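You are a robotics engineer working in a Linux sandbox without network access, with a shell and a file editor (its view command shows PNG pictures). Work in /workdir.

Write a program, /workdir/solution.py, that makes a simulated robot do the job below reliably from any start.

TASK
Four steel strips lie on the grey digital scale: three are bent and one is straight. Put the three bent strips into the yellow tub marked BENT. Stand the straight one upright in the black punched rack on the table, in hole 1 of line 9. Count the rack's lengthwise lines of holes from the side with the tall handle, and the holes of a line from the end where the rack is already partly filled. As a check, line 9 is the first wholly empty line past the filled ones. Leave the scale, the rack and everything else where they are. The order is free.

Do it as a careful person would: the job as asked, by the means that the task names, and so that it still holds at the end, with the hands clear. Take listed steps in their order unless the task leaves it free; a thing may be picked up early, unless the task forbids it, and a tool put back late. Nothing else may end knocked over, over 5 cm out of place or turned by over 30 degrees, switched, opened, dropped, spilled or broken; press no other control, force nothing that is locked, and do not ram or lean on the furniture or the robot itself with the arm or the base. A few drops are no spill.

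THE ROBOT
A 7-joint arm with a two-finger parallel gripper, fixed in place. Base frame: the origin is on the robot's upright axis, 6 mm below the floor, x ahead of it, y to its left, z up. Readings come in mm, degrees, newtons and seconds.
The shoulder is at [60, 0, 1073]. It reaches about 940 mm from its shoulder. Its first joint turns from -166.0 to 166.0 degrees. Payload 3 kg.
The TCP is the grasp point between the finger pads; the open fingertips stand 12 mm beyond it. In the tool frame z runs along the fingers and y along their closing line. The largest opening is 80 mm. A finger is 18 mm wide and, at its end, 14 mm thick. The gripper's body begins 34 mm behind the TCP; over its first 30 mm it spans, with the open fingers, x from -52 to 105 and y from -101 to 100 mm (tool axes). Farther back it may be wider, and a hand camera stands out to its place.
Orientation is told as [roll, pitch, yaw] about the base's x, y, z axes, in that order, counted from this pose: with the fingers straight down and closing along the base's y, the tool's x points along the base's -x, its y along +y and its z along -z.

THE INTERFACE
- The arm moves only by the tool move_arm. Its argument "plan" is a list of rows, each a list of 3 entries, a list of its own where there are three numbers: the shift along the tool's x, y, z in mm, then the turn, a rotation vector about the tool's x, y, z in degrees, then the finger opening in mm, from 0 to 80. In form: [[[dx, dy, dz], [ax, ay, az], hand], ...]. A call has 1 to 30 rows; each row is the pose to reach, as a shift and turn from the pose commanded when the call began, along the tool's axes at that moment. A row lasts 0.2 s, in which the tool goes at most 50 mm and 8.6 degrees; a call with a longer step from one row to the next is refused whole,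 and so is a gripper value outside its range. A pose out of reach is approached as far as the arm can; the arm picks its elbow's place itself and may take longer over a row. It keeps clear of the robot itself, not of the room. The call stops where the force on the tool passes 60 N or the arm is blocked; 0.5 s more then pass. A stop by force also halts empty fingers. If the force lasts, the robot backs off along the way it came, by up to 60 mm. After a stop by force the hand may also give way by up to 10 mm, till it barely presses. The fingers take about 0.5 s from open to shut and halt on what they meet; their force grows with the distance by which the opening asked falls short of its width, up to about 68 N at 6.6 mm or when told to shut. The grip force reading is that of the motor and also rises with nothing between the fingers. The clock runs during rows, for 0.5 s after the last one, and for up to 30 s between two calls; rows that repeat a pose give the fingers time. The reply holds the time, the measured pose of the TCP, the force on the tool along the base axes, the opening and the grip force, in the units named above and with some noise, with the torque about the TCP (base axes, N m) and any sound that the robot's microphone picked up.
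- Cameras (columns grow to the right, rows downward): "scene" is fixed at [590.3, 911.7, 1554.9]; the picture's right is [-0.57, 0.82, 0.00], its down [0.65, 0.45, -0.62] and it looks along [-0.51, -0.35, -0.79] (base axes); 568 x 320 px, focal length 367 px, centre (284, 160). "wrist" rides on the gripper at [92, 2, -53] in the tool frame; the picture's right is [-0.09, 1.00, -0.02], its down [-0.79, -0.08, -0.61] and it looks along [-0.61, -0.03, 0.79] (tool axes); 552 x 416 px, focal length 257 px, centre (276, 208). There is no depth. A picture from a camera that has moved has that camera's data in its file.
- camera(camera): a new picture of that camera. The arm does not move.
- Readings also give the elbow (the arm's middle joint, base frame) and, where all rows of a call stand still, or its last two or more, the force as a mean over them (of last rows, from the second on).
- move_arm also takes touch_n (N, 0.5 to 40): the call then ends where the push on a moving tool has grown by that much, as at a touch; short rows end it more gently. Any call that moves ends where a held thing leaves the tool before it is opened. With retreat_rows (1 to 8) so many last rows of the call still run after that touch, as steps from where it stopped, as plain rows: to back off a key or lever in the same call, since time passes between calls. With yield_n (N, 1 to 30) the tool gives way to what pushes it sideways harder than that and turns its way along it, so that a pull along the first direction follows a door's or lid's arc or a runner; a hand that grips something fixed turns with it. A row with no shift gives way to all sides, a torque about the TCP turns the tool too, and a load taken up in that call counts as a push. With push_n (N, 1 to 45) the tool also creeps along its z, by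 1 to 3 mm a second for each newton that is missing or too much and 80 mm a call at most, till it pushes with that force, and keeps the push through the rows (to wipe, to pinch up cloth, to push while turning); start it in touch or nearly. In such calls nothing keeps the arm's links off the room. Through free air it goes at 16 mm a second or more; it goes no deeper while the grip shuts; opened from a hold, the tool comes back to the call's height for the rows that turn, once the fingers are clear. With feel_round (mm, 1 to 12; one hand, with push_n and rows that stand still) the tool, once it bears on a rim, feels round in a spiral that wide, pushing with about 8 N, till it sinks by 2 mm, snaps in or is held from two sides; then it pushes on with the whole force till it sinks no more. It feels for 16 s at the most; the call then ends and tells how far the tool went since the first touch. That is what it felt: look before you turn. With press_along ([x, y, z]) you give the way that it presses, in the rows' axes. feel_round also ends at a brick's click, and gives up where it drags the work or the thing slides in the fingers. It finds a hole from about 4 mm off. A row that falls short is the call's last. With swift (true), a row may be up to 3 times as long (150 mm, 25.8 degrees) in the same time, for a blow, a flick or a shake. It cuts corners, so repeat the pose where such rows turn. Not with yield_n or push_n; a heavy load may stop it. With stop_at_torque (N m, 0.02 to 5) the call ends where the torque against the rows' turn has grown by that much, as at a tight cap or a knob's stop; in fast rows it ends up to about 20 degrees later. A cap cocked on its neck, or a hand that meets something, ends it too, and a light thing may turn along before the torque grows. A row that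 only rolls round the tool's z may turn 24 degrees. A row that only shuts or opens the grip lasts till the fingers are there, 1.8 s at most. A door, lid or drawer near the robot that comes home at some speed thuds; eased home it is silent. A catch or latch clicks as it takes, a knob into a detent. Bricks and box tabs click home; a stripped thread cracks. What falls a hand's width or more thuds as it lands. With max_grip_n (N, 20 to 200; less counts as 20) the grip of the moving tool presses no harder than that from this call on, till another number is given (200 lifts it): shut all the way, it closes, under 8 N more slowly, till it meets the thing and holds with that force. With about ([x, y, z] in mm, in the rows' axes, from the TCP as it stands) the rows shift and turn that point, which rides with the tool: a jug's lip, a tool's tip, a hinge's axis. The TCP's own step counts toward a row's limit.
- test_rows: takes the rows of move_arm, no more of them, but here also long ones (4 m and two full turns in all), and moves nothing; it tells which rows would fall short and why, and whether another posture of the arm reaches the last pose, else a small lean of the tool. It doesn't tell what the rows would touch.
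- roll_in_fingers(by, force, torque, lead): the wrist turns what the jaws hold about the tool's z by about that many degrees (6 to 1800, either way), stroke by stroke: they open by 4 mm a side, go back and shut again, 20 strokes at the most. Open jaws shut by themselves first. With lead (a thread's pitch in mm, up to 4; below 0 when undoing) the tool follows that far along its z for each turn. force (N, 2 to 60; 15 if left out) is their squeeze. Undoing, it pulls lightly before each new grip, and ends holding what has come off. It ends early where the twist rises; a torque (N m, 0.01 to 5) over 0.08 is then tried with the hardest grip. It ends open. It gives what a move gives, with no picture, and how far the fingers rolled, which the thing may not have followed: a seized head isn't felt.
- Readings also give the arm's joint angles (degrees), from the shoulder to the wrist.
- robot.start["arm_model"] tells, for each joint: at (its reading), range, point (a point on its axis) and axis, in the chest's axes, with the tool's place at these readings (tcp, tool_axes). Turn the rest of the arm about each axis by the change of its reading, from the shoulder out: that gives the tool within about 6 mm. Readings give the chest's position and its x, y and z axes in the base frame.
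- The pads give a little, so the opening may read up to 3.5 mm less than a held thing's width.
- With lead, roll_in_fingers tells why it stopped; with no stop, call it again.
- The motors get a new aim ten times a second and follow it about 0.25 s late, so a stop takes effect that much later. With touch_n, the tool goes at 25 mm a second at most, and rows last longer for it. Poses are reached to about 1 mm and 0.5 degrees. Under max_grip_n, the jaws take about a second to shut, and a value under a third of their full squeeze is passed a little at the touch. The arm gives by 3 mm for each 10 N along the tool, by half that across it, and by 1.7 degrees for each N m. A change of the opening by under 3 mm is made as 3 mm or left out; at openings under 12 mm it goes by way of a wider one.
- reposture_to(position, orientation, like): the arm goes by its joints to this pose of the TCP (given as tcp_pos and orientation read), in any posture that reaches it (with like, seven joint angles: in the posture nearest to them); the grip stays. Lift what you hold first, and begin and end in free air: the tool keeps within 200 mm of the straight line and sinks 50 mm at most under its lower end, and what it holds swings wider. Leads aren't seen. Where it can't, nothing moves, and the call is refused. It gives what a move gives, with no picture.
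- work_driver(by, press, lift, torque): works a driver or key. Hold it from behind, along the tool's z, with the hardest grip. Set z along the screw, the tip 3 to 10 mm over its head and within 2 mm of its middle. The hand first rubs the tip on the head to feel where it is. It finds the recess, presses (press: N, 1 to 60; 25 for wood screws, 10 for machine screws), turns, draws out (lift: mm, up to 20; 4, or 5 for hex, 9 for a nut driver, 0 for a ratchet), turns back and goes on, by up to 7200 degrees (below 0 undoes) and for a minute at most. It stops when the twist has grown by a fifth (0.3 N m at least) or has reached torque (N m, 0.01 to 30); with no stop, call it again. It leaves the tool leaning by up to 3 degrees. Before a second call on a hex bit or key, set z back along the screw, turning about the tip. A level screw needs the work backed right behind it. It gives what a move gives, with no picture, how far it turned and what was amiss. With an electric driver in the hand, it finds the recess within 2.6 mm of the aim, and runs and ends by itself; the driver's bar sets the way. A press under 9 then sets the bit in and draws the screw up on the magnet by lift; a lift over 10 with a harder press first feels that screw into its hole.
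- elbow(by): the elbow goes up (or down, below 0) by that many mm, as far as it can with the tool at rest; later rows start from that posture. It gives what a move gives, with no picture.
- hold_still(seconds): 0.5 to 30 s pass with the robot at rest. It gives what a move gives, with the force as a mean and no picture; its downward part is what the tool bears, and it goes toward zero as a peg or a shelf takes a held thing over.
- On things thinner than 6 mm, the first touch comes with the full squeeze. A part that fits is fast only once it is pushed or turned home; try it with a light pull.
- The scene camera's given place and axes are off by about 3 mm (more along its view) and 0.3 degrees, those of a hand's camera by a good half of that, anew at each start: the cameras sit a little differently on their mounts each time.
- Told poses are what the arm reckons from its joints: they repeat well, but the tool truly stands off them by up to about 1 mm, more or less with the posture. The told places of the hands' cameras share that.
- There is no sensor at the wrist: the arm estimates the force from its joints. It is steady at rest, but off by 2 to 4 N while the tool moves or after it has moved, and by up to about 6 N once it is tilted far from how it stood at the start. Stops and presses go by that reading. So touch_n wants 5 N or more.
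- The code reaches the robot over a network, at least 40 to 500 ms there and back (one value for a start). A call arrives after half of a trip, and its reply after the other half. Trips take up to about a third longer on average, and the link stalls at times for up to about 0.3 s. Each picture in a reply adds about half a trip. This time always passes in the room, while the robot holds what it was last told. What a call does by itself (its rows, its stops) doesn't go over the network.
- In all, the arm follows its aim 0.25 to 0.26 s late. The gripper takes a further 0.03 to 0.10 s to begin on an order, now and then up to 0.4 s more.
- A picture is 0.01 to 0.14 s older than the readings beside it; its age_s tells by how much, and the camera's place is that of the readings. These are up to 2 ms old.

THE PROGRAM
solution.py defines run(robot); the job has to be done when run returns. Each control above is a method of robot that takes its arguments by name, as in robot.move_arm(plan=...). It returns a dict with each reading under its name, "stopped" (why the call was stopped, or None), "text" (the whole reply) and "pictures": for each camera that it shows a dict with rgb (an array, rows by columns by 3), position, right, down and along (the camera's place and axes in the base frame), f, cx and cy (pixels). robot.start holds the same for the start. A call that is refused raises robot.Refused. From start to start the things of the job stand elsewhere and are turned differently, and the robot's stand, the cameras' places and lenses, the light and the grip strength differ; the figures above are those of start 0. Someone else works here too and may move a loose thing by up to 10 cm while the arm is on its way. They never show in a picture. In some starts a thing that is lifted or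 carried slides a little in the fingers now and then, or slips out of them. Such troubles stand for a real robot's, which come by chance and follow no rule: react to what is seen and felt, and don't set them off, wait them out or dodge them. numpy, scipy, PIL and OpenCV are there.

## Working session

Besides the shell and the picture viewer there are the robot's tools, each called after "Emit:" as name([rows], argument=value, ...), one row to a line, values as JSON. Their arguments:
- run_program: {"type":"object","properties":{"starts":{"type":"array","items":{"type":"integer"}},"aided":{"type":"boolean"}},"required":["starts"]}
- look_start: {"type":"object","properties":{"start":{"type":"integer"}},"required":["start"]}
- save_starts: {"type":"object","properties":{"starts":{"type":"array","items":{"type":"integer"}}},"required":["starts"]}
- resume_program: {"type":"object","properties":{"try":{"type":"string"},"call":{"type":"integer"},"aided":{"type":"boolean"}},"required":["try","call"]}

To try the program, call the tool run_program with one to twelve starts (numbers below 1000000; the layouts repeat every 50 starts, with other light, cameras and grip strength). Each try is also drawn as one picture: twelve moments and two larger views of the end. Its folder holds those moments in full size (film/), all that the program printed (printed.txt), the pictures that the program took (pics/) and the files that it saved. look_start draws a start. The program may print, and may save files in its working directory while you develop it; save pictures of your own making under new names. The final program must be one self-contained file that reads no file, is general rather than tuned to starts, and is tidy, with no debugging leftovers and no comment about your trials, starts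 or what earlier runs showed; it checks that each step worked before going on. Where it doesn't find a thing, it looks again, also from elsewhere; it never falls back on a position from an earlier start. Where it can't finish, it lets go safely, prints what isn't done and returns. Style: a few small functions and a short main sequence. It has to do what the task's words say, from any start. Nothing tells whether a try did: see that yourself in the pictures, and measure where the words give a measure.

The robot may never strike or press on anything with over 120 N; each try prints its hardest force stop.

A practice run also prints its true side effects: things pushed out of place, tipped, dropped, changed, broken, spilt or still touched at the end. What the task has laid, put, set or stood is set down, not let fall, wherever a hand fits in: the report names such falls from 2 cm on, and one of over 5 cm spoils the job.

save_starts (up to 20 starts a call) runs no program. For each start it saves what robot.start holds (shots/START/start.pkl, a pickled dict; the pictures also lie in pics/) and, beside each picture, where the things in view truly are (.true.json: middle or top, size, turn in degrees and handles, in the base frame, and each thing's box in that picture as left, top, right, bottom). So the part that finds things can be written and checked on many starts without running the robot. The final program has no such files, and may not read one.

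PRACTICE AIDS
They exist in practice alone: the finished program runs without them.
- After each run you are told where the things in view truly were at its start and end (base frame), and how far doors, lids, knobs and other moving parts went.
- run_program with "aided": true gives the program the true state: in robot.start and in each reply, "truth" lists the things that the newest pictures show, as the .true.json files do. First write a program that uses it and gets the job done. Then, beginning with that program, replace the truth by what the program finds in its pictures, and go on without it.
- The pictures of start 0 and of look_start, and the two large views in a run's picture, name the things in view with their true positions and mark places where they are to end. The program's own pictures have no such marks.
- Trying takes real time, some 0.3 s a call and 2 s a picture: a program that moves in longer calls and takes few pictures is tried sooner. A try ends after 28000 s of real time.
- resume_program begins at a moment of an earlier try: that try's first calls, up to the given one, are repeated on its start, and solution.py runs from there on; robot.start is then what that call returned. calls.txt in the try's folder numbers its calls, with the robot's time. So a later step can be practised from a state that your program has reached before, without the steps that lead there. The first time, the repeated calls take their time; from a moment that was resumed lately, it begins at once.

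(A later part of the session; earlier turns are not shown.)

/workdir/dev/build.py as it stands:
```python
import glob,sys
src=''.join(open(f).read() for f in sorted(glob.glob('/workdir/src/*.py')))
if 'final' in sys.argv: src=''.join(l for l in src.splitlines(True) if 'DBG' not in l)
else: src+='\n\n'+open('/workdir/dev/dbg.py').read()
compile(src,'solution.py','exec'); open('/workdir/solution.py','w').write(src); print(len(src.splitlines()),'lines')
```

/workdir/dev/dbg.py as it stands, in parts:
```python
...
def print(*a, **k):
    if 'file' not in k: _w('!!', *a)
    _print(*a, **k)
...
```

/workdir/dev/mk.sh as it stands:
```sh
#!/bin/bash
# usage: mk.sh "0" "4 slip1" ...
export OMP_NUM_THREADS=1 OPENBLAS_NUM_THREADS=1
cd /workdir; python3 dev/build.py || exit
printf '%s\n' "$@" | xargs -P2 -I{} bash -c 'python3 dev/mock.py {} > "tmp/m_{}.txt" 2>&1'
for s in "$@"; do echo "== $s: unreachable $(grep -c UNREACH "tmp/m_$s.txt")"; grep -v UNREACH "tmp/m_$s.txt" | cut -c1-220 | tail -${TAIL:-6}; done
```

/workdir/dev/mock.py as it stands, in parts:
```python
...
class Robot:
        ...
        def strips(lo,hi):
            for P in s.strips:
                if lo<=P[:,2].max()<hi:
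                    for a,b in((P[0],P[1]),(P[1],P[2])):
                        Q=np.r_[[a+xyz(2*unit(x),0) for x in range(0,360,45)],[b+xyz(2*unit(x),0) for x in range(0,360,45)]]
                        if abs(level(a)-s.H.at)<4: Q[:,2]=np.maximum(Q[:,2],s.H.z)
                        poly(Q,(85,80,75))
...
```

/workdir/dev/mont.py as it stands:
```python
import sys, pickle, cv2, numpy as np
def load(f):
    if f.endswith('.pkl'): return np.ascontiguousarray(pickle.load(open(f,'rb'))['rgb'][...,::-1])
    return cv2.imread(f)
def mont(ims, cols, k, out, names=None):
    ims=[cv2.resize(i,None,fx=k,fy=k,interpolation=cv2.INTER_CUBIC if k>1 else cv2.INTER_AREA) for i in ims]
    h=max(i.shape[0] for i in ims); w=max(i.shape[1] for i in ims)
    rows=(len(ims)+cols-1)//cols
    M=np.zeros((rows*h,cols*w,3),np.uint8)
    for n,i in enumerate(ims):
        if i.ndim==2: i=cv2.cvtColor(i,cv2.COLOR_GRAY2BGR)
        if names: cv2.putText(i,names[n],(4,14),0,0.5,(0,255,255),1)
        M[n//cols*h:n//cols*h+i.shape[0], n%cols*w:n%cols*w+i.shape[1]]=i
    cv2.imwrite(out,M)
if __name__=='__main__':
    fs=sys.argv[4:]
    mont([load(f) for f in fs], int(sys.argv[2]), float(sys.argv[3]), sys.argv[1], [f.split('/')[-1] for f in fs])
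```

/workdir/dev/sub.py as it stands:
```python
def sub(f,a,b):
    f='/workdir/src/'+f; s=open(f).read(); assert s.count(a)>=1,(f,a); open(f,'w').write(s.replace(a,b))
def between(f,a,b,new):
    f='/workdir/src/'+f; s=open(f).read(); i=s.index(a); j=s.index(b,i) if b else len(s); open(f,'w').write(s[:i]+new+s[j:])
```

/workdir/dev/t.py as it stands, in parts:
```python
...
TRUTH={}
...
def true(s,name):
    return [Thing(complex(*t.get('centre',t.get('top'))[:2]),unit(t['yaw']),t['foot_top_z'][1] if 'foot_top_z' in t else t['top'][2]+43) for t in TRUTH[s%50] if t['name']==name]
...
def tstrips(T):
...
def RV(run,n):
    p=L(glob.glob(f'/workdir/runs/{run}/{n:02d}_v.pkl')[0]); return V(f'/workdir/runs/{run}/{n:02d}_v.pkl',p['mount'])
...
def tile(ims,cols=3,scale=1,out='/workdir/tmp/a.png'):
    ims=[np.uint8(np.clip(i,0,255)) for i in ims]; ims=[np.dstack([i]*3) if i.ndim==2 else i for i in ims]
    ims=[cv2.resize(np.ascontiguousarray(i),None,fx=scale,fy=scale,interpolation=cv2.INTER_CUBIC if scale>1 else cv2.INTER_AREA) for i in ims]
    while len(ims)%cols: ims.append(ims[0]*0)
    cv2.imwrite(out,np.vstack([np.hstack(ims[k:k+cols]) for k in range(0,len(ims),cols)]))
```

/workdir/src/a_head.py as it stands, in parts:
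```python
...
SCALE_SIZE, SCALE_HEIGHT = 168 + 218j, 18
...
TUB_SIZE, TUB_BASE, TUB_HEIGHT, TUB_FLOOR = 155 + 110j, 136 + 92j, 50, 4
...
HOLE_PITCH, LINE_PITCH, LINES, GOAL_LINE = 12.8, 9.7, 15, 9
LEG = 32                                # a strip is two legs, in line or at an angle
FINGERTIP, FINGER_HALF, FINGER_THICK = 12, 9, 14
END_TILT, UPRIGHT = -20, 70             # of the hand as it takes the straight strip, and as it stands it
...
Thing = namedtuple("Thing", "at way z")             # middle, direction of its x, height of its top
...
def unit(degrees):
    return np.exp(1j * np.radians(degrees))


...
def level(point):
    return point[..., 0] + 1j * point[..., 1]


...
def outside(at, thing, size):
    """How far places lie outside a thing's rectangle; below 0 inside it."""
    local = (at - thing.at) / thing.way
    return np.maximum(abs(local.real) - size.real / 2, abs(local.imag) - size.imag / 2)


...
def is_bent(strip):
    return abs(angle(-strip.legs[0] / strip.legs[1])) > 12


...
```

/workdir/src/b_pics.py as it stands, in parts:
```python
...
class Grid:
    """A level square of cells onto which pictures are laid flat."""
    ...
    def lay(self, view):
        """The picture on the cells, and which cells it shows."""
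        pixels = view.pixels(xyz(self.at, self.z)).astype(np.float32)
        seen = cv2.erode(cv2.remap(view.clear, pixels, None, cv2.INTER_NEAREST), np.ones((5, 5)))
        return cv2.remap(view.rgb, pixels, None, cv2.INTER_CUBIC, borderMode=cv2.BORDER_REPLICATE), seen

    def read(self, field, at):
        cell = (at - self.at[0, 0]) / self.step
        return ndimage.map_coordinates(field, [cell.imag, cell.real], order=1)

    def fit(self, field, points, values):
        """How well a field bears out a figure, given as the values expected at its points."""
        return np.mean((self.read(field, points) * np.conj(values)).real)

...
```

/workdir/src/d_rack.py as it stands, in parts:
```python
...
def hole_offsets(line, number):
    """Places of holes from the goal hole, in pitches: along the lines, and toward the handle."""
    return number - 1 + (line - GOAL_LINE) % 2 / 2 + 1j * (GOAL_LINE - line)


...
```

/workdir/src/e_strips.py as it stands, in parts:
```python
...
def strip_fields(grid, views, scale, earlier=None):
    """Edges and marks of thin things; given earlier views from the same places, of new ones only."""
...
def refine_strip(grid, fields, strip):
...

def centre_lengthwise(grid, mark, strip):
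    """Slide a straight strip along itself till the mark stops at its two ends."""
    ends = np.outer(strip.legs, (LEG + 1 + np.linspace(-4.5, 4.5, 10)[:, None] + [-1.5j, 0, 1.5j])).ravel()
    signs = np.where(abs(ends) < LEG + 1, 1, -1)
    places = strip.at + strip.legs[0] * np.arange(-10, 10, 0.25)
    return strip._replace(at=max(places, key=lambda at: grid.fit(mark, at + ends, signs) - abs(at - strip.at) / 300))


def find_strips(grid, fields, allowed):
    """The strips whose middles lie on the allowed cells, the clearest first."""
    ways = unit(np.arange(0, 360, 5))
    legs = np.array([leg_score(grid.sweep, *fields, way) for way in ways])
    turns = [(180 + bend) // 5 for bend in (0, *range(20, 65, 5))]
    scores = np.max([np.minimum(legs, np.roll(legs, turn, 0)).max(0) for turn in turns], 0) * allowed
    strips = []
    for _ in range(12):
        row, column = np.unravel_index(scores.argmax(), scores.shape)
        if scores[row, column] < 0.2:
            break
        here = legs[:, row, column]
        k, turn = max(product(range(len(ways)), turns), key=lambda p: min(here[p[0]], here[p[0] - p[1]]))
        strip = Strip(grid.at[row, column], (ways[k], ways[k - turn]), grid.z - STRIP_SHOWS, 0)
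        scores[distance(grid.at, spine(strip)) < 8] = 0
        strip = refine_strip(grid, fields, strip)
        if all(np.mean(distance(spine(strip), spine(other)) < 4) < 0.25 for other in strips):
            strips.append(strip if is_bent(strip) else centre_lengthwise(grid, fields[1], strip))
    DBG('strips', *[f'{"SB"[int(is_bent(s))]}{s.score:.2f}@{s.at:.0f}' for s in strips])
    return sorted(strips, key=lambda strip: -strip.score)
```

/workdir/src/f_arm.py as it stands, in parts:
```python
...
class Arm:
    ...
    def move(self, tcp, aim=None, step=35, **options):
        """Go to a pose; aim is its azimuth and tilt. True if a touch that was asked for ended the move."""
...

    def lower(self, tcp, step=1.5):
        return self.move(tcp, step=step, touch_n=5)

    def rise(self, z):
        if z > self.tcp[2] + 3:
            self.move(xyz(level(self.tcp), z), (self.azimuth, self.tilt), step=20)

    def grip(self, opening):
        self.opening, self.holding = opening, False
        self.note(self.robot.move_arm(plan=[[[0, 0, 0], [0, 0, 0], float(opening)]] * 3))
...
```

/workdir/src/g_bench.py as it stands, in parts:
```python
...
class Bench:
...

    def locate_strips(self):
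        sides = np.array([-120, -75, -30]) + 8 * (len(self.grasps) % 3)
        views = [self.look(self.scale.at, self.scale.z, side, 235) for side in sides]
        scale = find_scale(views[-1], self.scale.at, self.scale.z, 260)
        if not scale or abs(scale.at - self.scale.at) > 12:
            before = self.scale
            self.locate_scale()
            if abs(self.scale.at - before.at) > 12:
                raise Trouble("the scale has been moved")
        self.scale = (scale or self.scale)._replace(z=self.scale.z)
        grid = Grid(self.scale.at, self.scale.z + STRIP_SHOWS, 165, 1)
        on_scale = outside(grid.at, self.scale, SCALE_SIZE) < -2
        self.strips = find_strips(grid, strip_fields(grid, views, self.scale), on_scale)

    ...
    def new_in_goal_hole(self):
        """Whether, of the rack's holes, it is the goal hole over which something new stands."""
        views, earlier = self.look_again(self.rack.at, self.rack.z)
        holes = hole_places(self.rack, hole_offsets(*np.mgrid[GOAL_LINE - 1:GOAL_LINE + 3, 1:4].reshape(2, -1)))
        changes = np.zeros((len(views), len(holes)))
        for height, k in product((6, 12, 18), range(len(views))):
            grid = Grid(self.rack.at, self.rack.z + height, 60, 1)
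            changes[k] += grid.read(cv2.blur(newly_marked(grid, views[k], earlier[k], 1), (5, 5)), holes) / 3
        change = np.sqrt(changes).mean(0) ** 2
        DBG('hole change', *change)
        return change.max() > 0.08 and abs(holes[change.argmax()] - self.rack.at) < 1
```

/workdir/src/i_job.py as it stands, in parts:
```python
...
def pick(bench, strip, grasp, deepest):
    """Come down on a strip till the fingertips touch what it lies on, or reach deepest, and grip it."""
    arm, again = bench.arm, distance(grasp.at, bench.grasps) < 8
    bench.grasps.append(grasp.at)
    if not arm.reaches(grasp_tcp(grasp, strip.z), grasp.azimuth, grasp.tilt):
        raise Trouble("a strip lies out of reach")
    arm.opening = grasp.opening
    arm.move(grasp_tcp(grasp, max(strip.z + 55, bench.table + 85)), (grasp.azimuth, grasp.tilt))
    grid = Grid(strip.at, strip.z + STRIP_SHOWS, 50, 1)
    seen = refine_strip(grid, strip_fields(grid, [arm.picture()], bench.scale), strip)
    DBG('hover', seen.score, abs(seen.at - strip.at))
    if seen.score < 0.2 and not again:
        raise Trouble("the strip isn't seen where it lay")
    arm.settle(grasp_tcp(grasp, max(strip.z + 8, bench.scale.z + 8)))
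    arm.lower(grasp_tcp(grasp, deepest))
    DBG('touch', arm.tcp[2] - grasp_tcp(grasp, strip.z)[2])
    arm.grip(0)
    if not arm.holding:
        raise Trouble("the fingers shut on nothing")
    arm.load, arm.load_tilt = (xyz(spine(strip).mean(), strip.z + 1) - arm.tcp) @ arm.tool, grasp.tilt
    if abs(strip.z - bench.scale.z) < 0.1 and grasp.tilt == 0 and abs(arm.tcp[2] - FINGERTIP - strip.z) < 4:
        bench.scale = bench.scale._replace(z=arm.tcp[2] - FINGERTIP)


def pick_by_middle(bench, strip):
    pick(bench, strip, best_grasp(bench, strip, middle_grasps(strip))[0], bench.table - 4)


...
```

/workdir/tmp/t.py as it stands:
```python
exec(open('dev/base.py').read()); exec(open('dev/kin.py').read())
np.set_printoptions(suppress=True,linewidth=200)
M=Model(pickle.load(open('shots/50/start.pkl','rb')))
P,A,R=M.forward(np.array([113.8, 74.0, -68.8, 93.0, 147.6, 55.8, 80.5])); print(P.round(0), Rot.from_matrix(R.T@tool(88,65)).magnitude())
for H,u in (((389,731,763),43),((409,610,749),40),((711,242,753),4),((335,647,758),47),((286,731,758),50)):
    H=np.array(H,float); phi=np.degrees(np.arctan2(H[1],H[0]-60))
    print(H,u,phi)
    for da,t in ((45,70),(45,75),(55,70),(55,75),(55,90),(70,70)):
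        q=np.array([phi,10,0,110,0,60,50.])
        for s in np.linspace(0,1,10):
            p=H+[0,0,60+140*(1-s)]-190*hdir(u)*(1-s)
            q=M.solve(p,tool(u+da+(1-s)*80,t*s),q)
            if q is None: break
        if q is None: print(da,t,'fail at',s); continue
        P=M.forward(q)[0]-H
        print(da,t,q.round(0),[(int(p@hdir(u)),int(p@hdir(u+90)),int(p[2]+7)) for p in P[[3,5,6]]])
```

```bash
cd /workdir && grep -B12 -A8 '!! S' runs/010_start154/log.txt | cut -c1-200; grep -c 'T err.*stopped' runs/010_*/log.txt; grep 'T err' runs/010_start104/log.txt runs/010_start140/log.txt | cut -c14-150
```

```text
   strips S0.62@305+526j B0.59@273+468j B0.43@300+414j
   grasp 4.38 0.1 271.66 470.86 195.98 0.0 20.0
go [271.7, 470.9, 838.9, 196.0, 0.0] 11  err [-0.2, 0.3, 0.7] F [-0.9, 0.5, 1.8] w 20.2 q [76, 18, -9, 134, 7, 28, 45] t 76.8 
snap 15 82
   hover 0.56 0.55
go [271.7, 470.9, 779.9, 196.0, 0.0] 4  err [0.5, 0.5, -0.3] F [0.0, -0.8, 0.4] w 20.2 q [76, 27, -8, 132, 10, 21, 43] t 78.7 
go [271.7, 470.9, 779.9, 196.0, 0.0] 1  err [-0.2, 0.1, -0.1] F [-0.2, -0.8, 1.1] w 20.2 q [75, 27, -8, 132, 11, 21, 42] t 79.8 
go [271.7, 470.9, 749.9, 196.0, 0.0] 20 T err [-0.4, 0.0, 21.8] F [-1.5, -1.4, 1.7] w 20.2 q [75, 28, -8, 132, 11, 20, 42] t 82.0 stopped in row 8: the force on the tool changed by as much a
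   touch -0.2
   grip 0.0 6.6 271.3 470.9 771.8
go [271.3, 470.9, 815.8, 196.0, 0.2] 3  err [0.1, 0.1, -0.2] F [-0.9, -1.3, 0.3] w 6.6 q [76, 22, -9, 134, 8, 25, 44] t 85.0 
go [195.1, 545.9, 815.8, 317.5, 0.0] 17  err [42.5, -41.9, 0.1] F [-0.9, -0.5, 0.2] w 0.0 q [68, 24, 2, 130, -2, 27, 2] t 87.0 stopped in row 8: the held thing left the tool; the commande
!! Starting a step afresh: the strip slipped out of the fingers.
   grip 14.0 14.1 237.9 504.0 816.2
go [237.9, 504.0, 871.8, 249.6, 0.1] 3  err [-0.6, -0.5, -0.4] F [-0.3, 0.3, 0.2] w 14.1 q [68, 16, 3, 131, -2, 33, 2] t 90.0 
go [263.5, 508.6, 916.8, 190.6, 16.0] 9  err [0.1, 0.5, 0.1] F [0.6, -2.0, 1.2] w 79.5 q [66, 17, -1, 119, 16, 55, 44] t 92.6 
snap 16 98
go [250.7, 518.1, 916.8, 235.6, 16.0] 7  err [0.5, 0.1, -0.0] F [0.4, -0.3, 0.5] w 79.5 q [67, 20, 2, 113, 3, 63, 11] t 95.2 
snap 17 101
go [234.9, 515.8, 916.8, 280.6, 16.0] 6  err [-0.8, 0.1, -0.0] F [-0.9, 2.9, 1.5] w 79.5 q [67, 18, 7, 116, -11, 61, -20] t 97.5 
snap 18 103
runs/010_start104/log.txt:6
runs/010_start109/log.txt:6
runs/010_start118/log.txt:6
runs/010_start127/log.txt:5
runs/010_start140/log.txt:5
runs/010_start147/log.txt:5
runs/010_start150/log.txt:5
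runs/010_start154/log.txt:5
t104/log.txt:go [199.3, 494.5, 748.3, 346.4, 0.0] 20 T err [-0.2, 0.5, 23.5] F [2.1, -0.2, 3.9] w 20.1 q [51, 30, 20, 132, -28, 22, -72] 
t104/log.txt:go [52.4, 682.1, 764.9, 395.7, 0.0] 11 T err [-0.8, -0.1, 30.6] F [4.0, 1.1, 0.2] w 5.9 q [63, 51, 32, 93, -35, 47, -105] t 
t104/log.txt:go [62.7, 664.2, 764.9, 305.7, 0.0] 11 T err [-0.5, -0.6, -0.5] F [3.9, -1.2, 2.8] w 5.9 q [74, 48, 17, 98, -20, 38, -24] t 
t104/log.txt:go [272.1, 469.5, 749.9, 376.4, 0.0] 21 T err [0.7, 0.1, 21.6] F [3.7, -1.1, 2.6] w 19.8 q [46, 30, 17, 132, -24, 21, -113] 
t104/log.txt:go [65.7, 664.1, 764.5, 395.8, 0.0] 11 T err [0.1, -0.4, 32.4] F [4.2, 1.1, 1.7] w 6.8 q [66, 46, 26, 98, -28, 42, -109] t 9
t104/log.txt:go [63.8, 664.2, 764.5, 305.8, 0.0] 11 T err [0.1, 0.1, 0.1] F [2.2, 1.1, 2.5] w 6.8 q [80, 46, 10, 98, -12, 36, -29] t 102.
t104/log.txt:go [300.0, 413.5, 749.5, 280.9, 0.0] 21 T err [0.3, 0.3, 22.1] F [2.4, -1.2, 2.0] w 20.1 q [59, 25, 1, 140, -1, 16, -40] t 1
t104/log.txt:go [76.6, 649.7, 764.6, 395.6, 0.0] 11 T err [-0.4, -0.1, -0.1] F [2.9, 0.3, 2.3] w 8.1 q [66, 47, 24, 101, -29, 38, -110] t
t104/log.txt:go [284.7, 515.1, 770.5, 209.9, -20.0] 8 T err [0.0, 0.3, 3.7] F [5.3, -1.2, 1.5] w 20.1 q [91, 35, -24, 131, -15, 1, 58] t 
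t104/log.txt:go [407.4, 596.5, 840.7, 78.6, 70.0] 13 T err [-0.3, 0.4, -0.3] F [2.7, -1.1, 1.8] w 3.7 q [53, 37, 3, 111, 148, 41, 15] t 1
t104/log.txt:go [407.4, 596.5, 803.7, 78.6, 70.0] 19 T err [-0.2, -0.3, 0.0] F [3.7, -0.4, 3.1] w 3.7 q [53, 42, 3, 110, 149, 44, 13] t 2
t140/log.txt:go [205.7, 407.7, 758.3, 321.6, 0.0] 20 T err [-0.0, 1.0, 22.3] F [-0.7, 1.1, -1.0] w 20.1 q [66, 19, 3, 148, -4, 12, -69] t
t140/log.txt:go [23.5, 644.3, 773.5, 305.2, 0.0] 11 T err [-0.3, 0.7, 0.0] F [1.2, 0.9, -0.5] w 6.5 q [90, 42, 3, 104, -4, 34, -29] t 57.
t140/log.txt:go [255.8, 466.9, 758.5, 277.8, 0.0] 20 T err [0.5, 0.0, 22.2] F [-0.1, 1.1, 1.6] w 20.4 q [73, 26, -5, 134, 8, 20, -36] t 8
t140/log.txt:go [44.8, 658.7, 773.7, 305.0, 0.0] 11 T err [-0.1, 0.1, 36.6] F [0.8, 0.9, -0.3] w 7.1 q [89, 40, 3, 101, -3, 39, -32] t 97
t140/log.txt:go [45.9, 658.4, 773.7, 395.0, 0.0] 11 T err [0.2, -0.9, 0.5] F [0.6, 0.0, -0.3] w 6.8 q [74, 46, 19, 100, -23, 38, -110] t 
t140/log.txt:go [233.2, 438.6, 758.7, 308.3, 0.0] 20 T err [0.1, 0.2, 21.7] F [-0.1, 1.1, -0.2] w 20.1 q [67, 23, 1, 141, -1, 16, -59] t 
t140/log.txt:go [67.9, 674.8, 773.4, 305.3, 0.0] 11 T err [-0.2, 0.5, 0.2] F [-0.6, 0.8, -0.8] w 8.5 q [85, 46, 4, 96, -5, 38, -33] t 148
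t140/log.txt:go [314.1, 485.9, 779.3, 321.5, -20.0] 8 T err [-0.2, -0.1, 0.5] F [1.8, 2.6, 0.7] w 20.4 q [49, 31, 11, 126, 34, 25, -114] 
t140/log.txt:go [334.6, 636.3, 849.4, 85.9, 70.0] 12 T err [-0.2, -0.2, 0.5] F [1.7, 0.7, -1.0] w 4.1 q [85, 38, -23, 113, 150, 48, 29] t
t140/log.txt:go [334.6, 636.3, 812.4, 85.9, 70.0] 19 T err [0.4, 0.1, 4.3] F [1.5, 2.6, 0.4] w 4.1 q [85, 43, -22, 111, 151, 50, 28] t 20
```

```bash
cd /workdir && grep -n -E 'snap|strips|scale at|rack at|adjust' runs/010_start104/log.txt | tail -24 | cut -c1-100 | tr '\n' '|'; python3 - <<'E'
exec(open('/workdir/dev/t.py').read())
run='010_start104'
g=Grid(302+525j,761.5,55,1); vs=[RV(run,n) for n in (28,29,30,31)]
sc=Thing(245+496j,unit(48),760)
ims=[g.lay(v)[0][::-1,:,::-1]*g.lay(v)[1][::-1,:,None] for v in vs]
ims+=[strip_fields(g,[v],sc)[1][::-1]*255 for v in vs]
tile(ims,4,3)
E
```

```text
103:snap 20 142|105:   strips S0.76@306+527j B0.41@303+412j|108:snap 21 149|113:snap 22 153|115:snap 23 156|117:snap 24 158|119:   strips S0.73@306+528j B0.43@301+414j|122:snap 25 166|132:snap 26 184|140:snap 27 196|145:snap 28 203|147:snap 29 206|149:snap 30 208|151:   strips S0.77@307+528j|154:snap 31 217|166:snap 32 236|169:   adjust 0.1 -0.02 -1.25 1.36 -1.28 -0.15 -0.12 -0.04 -0.22 0.26 0.14|170:   rack at 409.57 609.96 40.12 791.22|172:snap 33 239|174:   adjust 0.09 0.01 -1.32 1.14 -1.36 -0.18 -0.1 -0.09 -0.18 -0.23 0.13|175:   rack at 410.09 609.86 40.16 791.27 45.0 6.14 -0.0 12.24|187:snap 34 299|189:snap 35 303|191:snap 36 306|
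```

View /workdir/tmp/a.png

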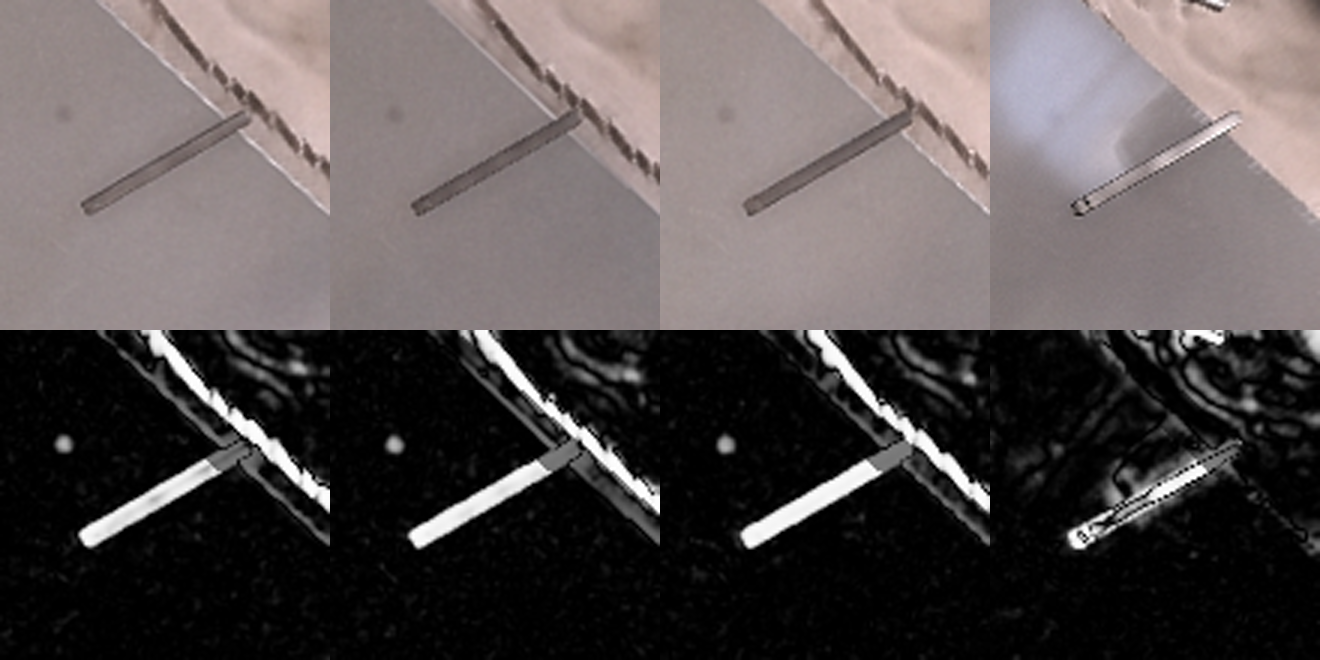

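```bash
cd /workdir && cat >> dev/t.py <<'E'
def surveys(pattern='0[01][09]_*'):
    """(run, start, three snaps) for each look at the scale's strips."""
    for d in sorted(glob.glob('/workdir/runs/'+pattern)):
        if not os.path.exists(d+'/log.txt'): continue
        ls=open(d+'/log.txt').read().splitlines(); sn=[]
        for a,b in zip(ls,ls[1:]):
            if a.startswith('snap'): sn.append(int(a.split()[1]))
            if a.strip().startswith('scale ') and b.strip().startswith('strips'): yield d.split('/')[-1],int(d.split('start')[1]),sn[-3:]
def tscale(s):
    t=true(s,'digital scale')[0]; return t._replace(way=-t.way)
E
python3 - <<'E'
exec(open('/workdir/dev/t.py').read())
D=[]
for run,s,ns in surveys():
    if run=='009_start59' and ns[0]>9: continue
    sc=tscale(s); t=[x for x in tstrips(TRUTH[s%50]) if not is_bent(x)][0]
    g=Grid(t.at+0.3+0.4j,sc.z+1.5,60,1); F=strip_fields(g,[RV(run,n) for n in ns],sc)
    D.append((run,g,F,t,refine_strip(g,F,t),sc))
pickle.dump([(r,g.__dict__,F,tuple(t),tuple(x),tuple(sc)) for r,g,F,t,x,sc in D],open('/workdir/tmp/straight.pkl','wb'))
def v2(grid,fields,strip,we=1,wm=1,Le=LEG-1.5):
    edge,mark=fields; t=np.linspace(-4.5,4.5,10)
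    def sc(at):
        v=0
        for leg in strip.legs:
            v+=wm*grid.fit(mark,at+leg*(LEG+1+t[:,None]+[-1.5j,0,1.5j]),-np.sign(t)[:,None])
            v+=we*grid.fit(edge,at+leg*(Le+t[:,None]+[-2.8j,2.8j]),np.sign(t)[:,None]*leg**2)
        return v/2-abs(at-strip.at)/300
    return strip._replace(at=max(strip.at+strip.legs[0]*np.arange(-10,10,.25),key=sc))
R={}
for run,g,F,t,x,sc in D:
    e=lambda y:round(((y.at-t.at)/t.legs[0]).real,1)
    R.setdefault(run,[]).append([e(x),e(centre_lengthwise(g,F[1],x)),e(v2(g,F,x)),e(v2(g,F,x,1,0)),e(v2(g,F,x,1,1,32)),e(v2(g,F,x,1,0,32)),round(((x.at-t.at)/t.legs[0]).imag,1)])
for r,v in R.items(): v=np.array(v); print(r,*[f'[{a.min():.1f},{a.max():.1f}]' for a in v.T])
A=np.concatenate(list(R.values())); print(np.sqrt((A**2).mean(0)).round(2))
E
```

```text
009_start0 [-0.2,0.4] [-0.4,-0.1] [-0.5,-0.1] [-0.5,-0.1] [-0.7,0.2] [-0.9,0.2] [0.7,1.2]
009_start27 [-0.3,0.0] [-0.2,0.3] [-0.1,0.3] [-0.2,0.3] [0.2,0.5] [0.2,0.5] [-0.2,-0.0]
009_start59 [0.2,0.2] [-0.1,-0.1] [-0.3,-0.3] [-0.3,-0.3] [-0.1,-0.1] [0.2,0.2] [-0.1,-0.1]
010_start104 [-0.1,0.5] [-5.1,-4.4] [-1.5,-0.1] [-0.6,0.1] [-1.4,-0.6] [-1.1,-0.4] [-0.1,0.9]
010_start109 [-0.1,0.4] [0.2,0.4] [0.2,0.5] [0.2,0.5] [0.2,0.7] [0.7,1.0] [-2.3,-1.0]
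010_start118 [0.2,1.0] [0.6,1.0] [0.6,1.0] [0.6,1.3] [1.0,1.3] [1.2,1.5] [1.7,1.8]
010_start127 [-0.2,0.1] [0.0,0.2] [0.0,0.3] [-0.2,0.3] [0.2,0.3] [0.3,0.6] [-0.1,0.0]
010_start140 [-1.2,-0.6] [-0.9,-0.5] [-1.2,-0.7] [-1.2,-1.0] [-0.9,-0.5] [-1.0,-0.4] [0.9,1.1]
010_start147 [0.2,0.6] [-0.5,-0.2] [0.0,0.2] [0.3,0.7] [-0.5,-0.2] [-0.5,-0.2] [-0.6,-0.4]
010_start150 [-0.3,0.8] [-0.3,-0.1] [-0.3,0.4] [-0.0,0.6] [-0.3,0.4] [0.2,1.1] [0.1,0.6]
010_start154 [-0.1,2.2] [-3.6,-3.5] [-1.5,0.9] [-0.9,0.9] [-1.8,0.2] [-1.0,0.4] [-0.2,0.7]
[0.56 2.08 0.7  0.59 0.77 0.73 0.88]
```

```bash
cd /workdir && python3 - <<'E'
exec(open('dev/sub.py').read())
between('e_strips.py','def centre_lengthwise','def find_strips','''def centre_lengthwise(grid, edge, strip):
    """Slide a straight strip along itself till the edges of its sides stop at its two ends."""
    beyond = np.linspace(-4.5, 4.5, 10)
    ends = np.array([(LEG - 1.5 + beyond + side) * leg for side, leg in product((-2.8j, 2.8j), strip.legs)])
    values = np.sign(beyond) * strip.legs[0] ** 2
    places = strip.at + strip.legs[0] * np.arange(-10, 10, 0.25)
    return strip._replace(at=max(places, key=lambda at: grid.fit(edge, at + ends, values) - abs(at - strip.at) / 300))


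''')
sub('e_strips.py','centre_lengthwise(grid, fields[1], strip)','centre_lengthwise(grid, fields[0], strip)')
between('f_arm.py','    def lower(self','    def rise(self','''    def lower(self, tcp, step=1.5):
        """Go down to a pose or till a touch. The felt force is noisy, so a touch has to come twice."""
        for _ in range(5):
            before = self.tcp[2]
            if not self.move(tcp, step=step, touch_n=5) or before - self.tcp[2] < 1:
                return
            step = 1.5

''')
sub('g_bench.py','''        """Whether, of the rack's holes, it is the goal hole over which something new stands."""''','''        """Whether something new stands over the goal hole, rather than over one next to it."""''')
sub('g_bench.py','''hole_offsets(*np.mgrid[GOAL_LINE - 1:GOAL_LINE + 3, 1:4].reshape(2, -1)))''','''np.array([0, 1, 0.5 + 1j, 0.5 - 1j]))''')
sub('g_bench.py','change.max() > 0.08 and abs(holes[change.argmax()] - self.rack.at) < 1','change[0] > max(0.08, *change[1:])')
sub('i_job.py','abs(arm.tcp[2] - FINGERTIP - strip.z) < 4','abs(arm.tcp[2] - FINGERTIP - strip.z) < 5')
E
grep -h 'T err.*stopped' runs/010_start104/log.txt runs/010_start140/log.txt | sed 's/.*T err/err/; s/q \[.*\] t/t/' | cut -c1-150; grep -h -E 'scale at|rack at|adjust' runs/010_start118/log.txt runs/010_start104/log.txt
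```

```text
err [-0.2, 0.5, 23.5] F [2.1, -0.2, 3.9] w 20.1 t 39.6 stopped in row 6: the force on the tool changed by as much a
err [-0.8, -0.1, 30.6] F [4.0, 1.1, 0.2] w 5.9 t 51.3 stopped in row 5: the force on the tool changed by as much a
err [0.7, 0.1, 21.6] F [3.7, -1.1, 2.6] w 19.8 t 82.8 stopped in row 8: the force on the tool changed by as much a
err [0.1, -0.4, 32.4] F [4.2, 1.1, 1.7] w 6.8 t 95.2 stopped in row 5: the force on the tool changed by as much a
err [0.3, 0.3, 22.1] F [2.4, -1.2, 2.0] w 20.1 t 139.3 stopped in row 8: the force on the tool changed by as much a
err [0.0, 0.3, 3.7] F [5.3, -1.2, 1.5] w 20.1 t 180.1 stopped in row 7: the force on the tool changed by as much a
err [-0.0, 1.0, 22.3] F [-0.7, 1.1, -1.0] w 20.1 t 43.9 stopped in row 7: the force on the tool changed by as much a
err [0.5, 0.0, 22.2] F [-0.1, 1.1, 1.6] w 20.4 t 84.9 stopped in row 7: the force on the tool changed by as much a
err [-0.1, 0.1, 36.6] F [0.8, 0.9, -0.3] w 7.1 t 97.0 stopped in row 3: the force on the tool changed by as much a
err [0.1, 0.2, 21.7] F [-0.1, 1.1, -0.2] w 20.1 t 134.6 stopped in row 7: the force on the tool changed by as much a
err [0.4, 0.1, 4.3] F [1.5, 2.6, 0.4] w 4.1 t 202.9 stopped in row 19: the force on the tool changed by as much 
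   scale at 204.99 618.63 53.96 766.23
   adjust 0.11 -0.11 -0.0 -0.0 0.0 0.04 0.03 -0.0 -0.0 -0.0 0.0
   rack at 347.67 739.33 45.69 798.06
   adjust 0.08 -0.05 1.53 -0.05 -0.21 0.11 0.12 0.01 0.04 0.16 -0.16
   rack at 346.95 737.59 45.72 797.14
   adjust -0.02 -0.2 2.5 -0.46 -0.43 0.02 0.1 -0.02 0.15 -0.27 0.16
   rack at 345.4 737.67 45.73 798.09
   adjust -0.02 -0.24 2.28 -0.6 -0.74 -0.06 0.11 -0.08 -0.05 0.06 0.11
   rack at 345.66 737.77 45.79 798.4
   adjust -0.09 -0.32 2.14 -0.64 -2.58 -0.12 0.14 -0.13 0.01 -0.03 -0.32
   rack at 345.28 738.14 45.84 799.91
   adjust -0.16 -0.29 2.04 -0.68 -2.62 -0.12 0.16 -0.16 -0.12 0.1 0.13
   rack at 345.1 737.76 45.89 800.31 48.0 6.12 0.0 12.35
   scale at 244.25 491.71 47.15 760.5
   adjust 0.02 -0.02 0.0 -0.0 -0.0 0.0 0.02 0.0 0.0 -0.0 -0.0
   rack at 409.58 607.39 40.1 789.74
   adjust 0.1 -0.12 -1.29 1.65 -0.37 -0.07 -0.07 -0.04 -0.16 -0.06 -0.15
   rack at 409.52 610.21 40.11 789.7
   adjust 0.11 -0.13 -1.56 1.46 -0.39 -0.1 -0.04 -0.03 -0.05 0.03 -0.02
   rack at 409.85 609.91 40.1 789.64
   adjust 0.04 -0.09 -1.55 1.29 -0.46 -0.13 -0.09 -0.03 -0.15 -0.01 0.26
   rack at 410.03 609.91 40.11 790.33
   adjust 0.1 -0.02 -1.25 1.36 -1.28 -0.15 -0.12 -0.04 -0.22 0.26 0.14
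   rack at 409.57 609.96 40.12 791.22
   adjust 0.09 0.01 -1.32 1.14 -1.36 -0.18 -0.1 -0.09 -0.18 -0.23 0.13
   rack at 410.09 609.86 40.16 791.27 45.0 6.14 -0.0 12.24
```

```bash
cd /workdir && python3 - <<'E'
exec(open('dev/sub.py').read())
between('i_job.py','    if abs(strip.z - bench.scale.z) < 0.1 and grasp.tilt == 0','def pick_by_middle','''    if abs(strip.z - bench.scale.z) < 0.1 and grasp.tilt == 0:
        bench.touched_scale(arm.tcp[2] - FINGERTIP)


''')
sub('g_bench.py','''    def locate_strips(self):''','''    def touched_scale(self, z):
        """Take the scale's height from a touch; a small error in it is the hand camera's."""
        off = z - self.scale.z
        if abs(off) < 5:
            self.scale, self.rack = self.scale._replace(z=z), self.rack._replace(z=self.rack.z + off)
            self.arm.mount[2] -= off

    def locate_strips(self):''')
E
python3 - <<'E'
exec(open('/workdir/dev/t.py').read())
tile([RV(r,5).rgb[...,::-1] for r in ('010_start104','010_start140','010_start118','010_start147','010_start127','010_start150')],3,0.85)
E
```

```text
(no output)
```

View /workdir/tmp/a.png

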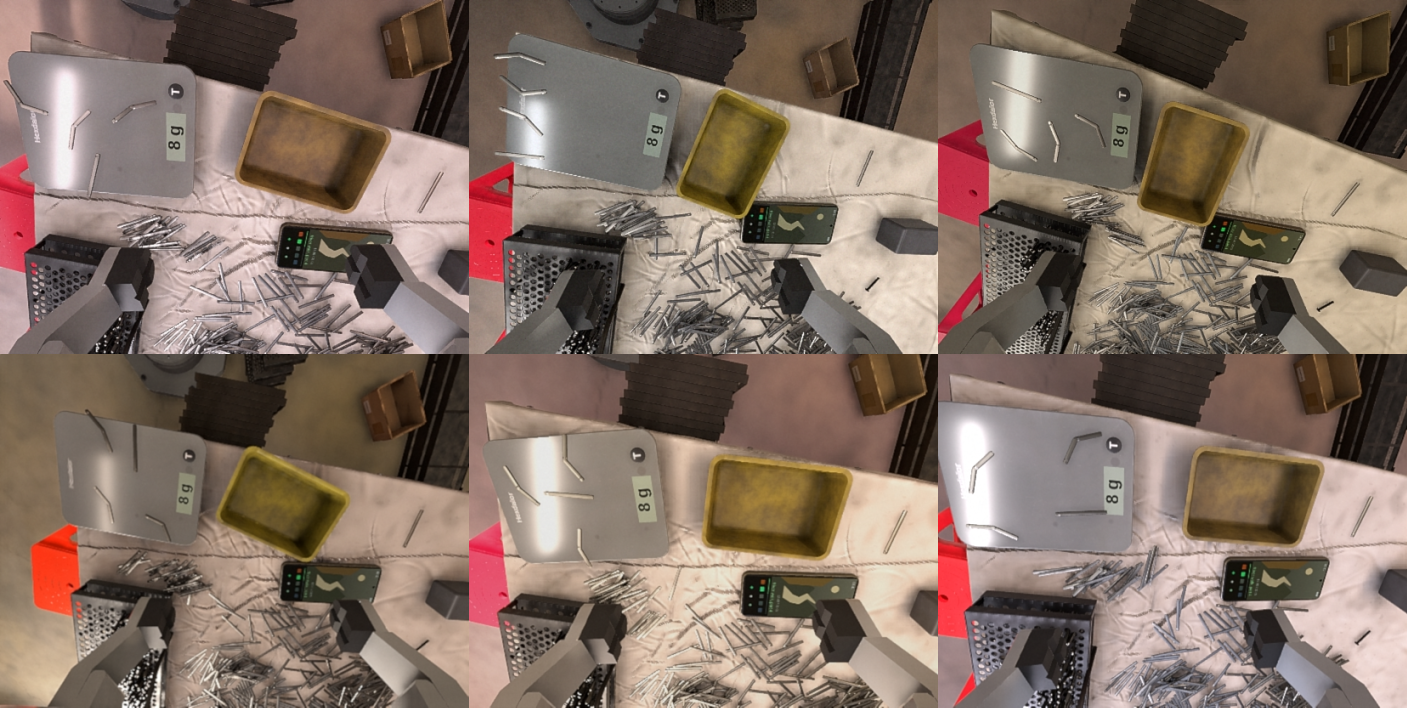

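```bash
cd /workdir && cat > dev/inject.py <<'E'

# practice harness: lets each strip go once on its way, to exercise the recovery
_run0, _Bench0, _B = run, Bench, []
class Bench(_Bench0):
    def __init__(self, arm):
        super().__init__(arm); _B.append(self)
class _Wrap:
    def __init__(s, robot):
        s.r, s.start, s.Refused, s.camera, s.done = robot, robot.start, robot.Refused, robot.camera, set()
        s.frac = np.random.default_rng().uniform(0, 1, 8); s.frac[:3] = (np.random.default_rng().permutation(3) + s.frac[:3]) / 3
    def move_arm(s, plan, **k):
        if _B and _B[0].arm.holding and not k:
            b = _B[0]; a = b.arm; key = 3 if a.load_tilt == END_TILT else min(b.in_tub, 2)
            for n, row in enumerate(plan if key not in s.done else []):
                R = a.tool @ Rotation.from_rotvec(row[1], degrees=True).as_matrix(); m = level(a.tcp + a.tool @ row[0] + R @ a.load)
                d1 = outside(m, b.scale, SCALE_SIZE) + 8
                d2 = abs(m - b.rack.at) - 6 if key == 3 else outside(m, b.tub, TUB_SIZE) + 6
                if d1 > 0 and d1 / (d1 + d2) > s.frac[key]:
                    s.done.add(key); prev = plan[n - 1] if n else [[0, 0, 0], [0, 0, 0], 0]
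                    f = np.clip((d1 - s.frac[key] * (d1 + d2)) / max(np.linalg.norm(np.subtract(row[0], prev[0])), 1), 0, 1)
                    row = [(np.array(row[j]) * (1 - f) + f * np.array(prev[j])).tolist() for j in (0, 1)]
                    r = dict(s.r.move_arm(plan=plan[:n] + [row + [0.0]] + [row + [16.0]] * 3))
                    r = dict(s.r.move_arm(plan=[[[0, 0, 0], [0, 0, 0], 0.0]] * 3)); r['stopped'] = 'injected'
                    print('inject', key, round(s.frac[key] * (d1 + d2) - 8), 'of', round(d1 + d2 - 14)); return r
        return s.r.move_arm(plan=plan, **k)
def run(robot): _run0(_Wrap(robot))
E
python3 - <<'E'
s=open('/workdir/dev/build.py').read()
s=s.replace("compile(src","if 'inject' in sys.argv: src+=open('/workdir/dev/inject.py').read()\ncompile(src")
open('/workdir/dev/build.py','w').write(s)
s=open('/workdir/dev/mk.sh').read().replace('dev/build.py ||','dev/build.py $B ||'); open('/workdir/dev/mk.sh','w').write(s)
E
B=inject TAIL=14 dev/mk.sh 0 9
```

```text
1070 lines
== 0: unreachable 0
Starting a step afresh: the strip slipped out of the fingers.
Starting a step afresh: no straight strip is found.
Starting a step afresh: no straight strip is found.
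Starting a step afresh: no straight strip is found.
Starting a step afresh: no straight strip is found.
Starting a step afresh: no straight strip is found.
Starting a step afresh: no straight strip is found.
Starting a step afresh: no straight strip is found.
Starting a step afresh: no straight strip is found.
Starting a step afresh: no straight strip is found.
Starting a step afresh: no straight strip is found.
Not done: the straight strip isn't known to stand in hole 1 of line 9.
end 3 False (389+731j) 806.0 touch -0.07|touch 0.0|touch 0.0|touch 0.0|touch -10.0|touch 0.0|touch 0.05 204
0 t 421 tub [True, True, True, False] hole 18.1
== 9: unreachable 0
Starting a step afresh: the strip slipped out of the fingers.
Starting a step afresh: the fingers shut on nothing.
Starting a step afresh: the fingers shut on nothing.
Starting a step afresh: the fingers shut on nothing.
Starting a step afresh: the fingers shut on nothing.
Starting a step afresh: no straight strip is found.
Starting a step afresh: no straight strip is found.
Starting a step afresh: no straight strip is found.
Starting a step afresh: no straight strip is found.
Starting a step afresh: no straight strip is found.
Starting a step afresh: no straight strip is found.
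Not done: the straight strip isn't known to stand in hole 1 of line 9.
end 3 False (286+731j) 801.0 touch -0.02|touch 0.0|touch 0.0|touch 0.01|touch 0.01|touch 0.01|touch 0.05|touch 18.0|touch 18.0|touch 18.0|touch 18.0 218
9 t 477 tub [True, True, True, False] hole 99.4
```

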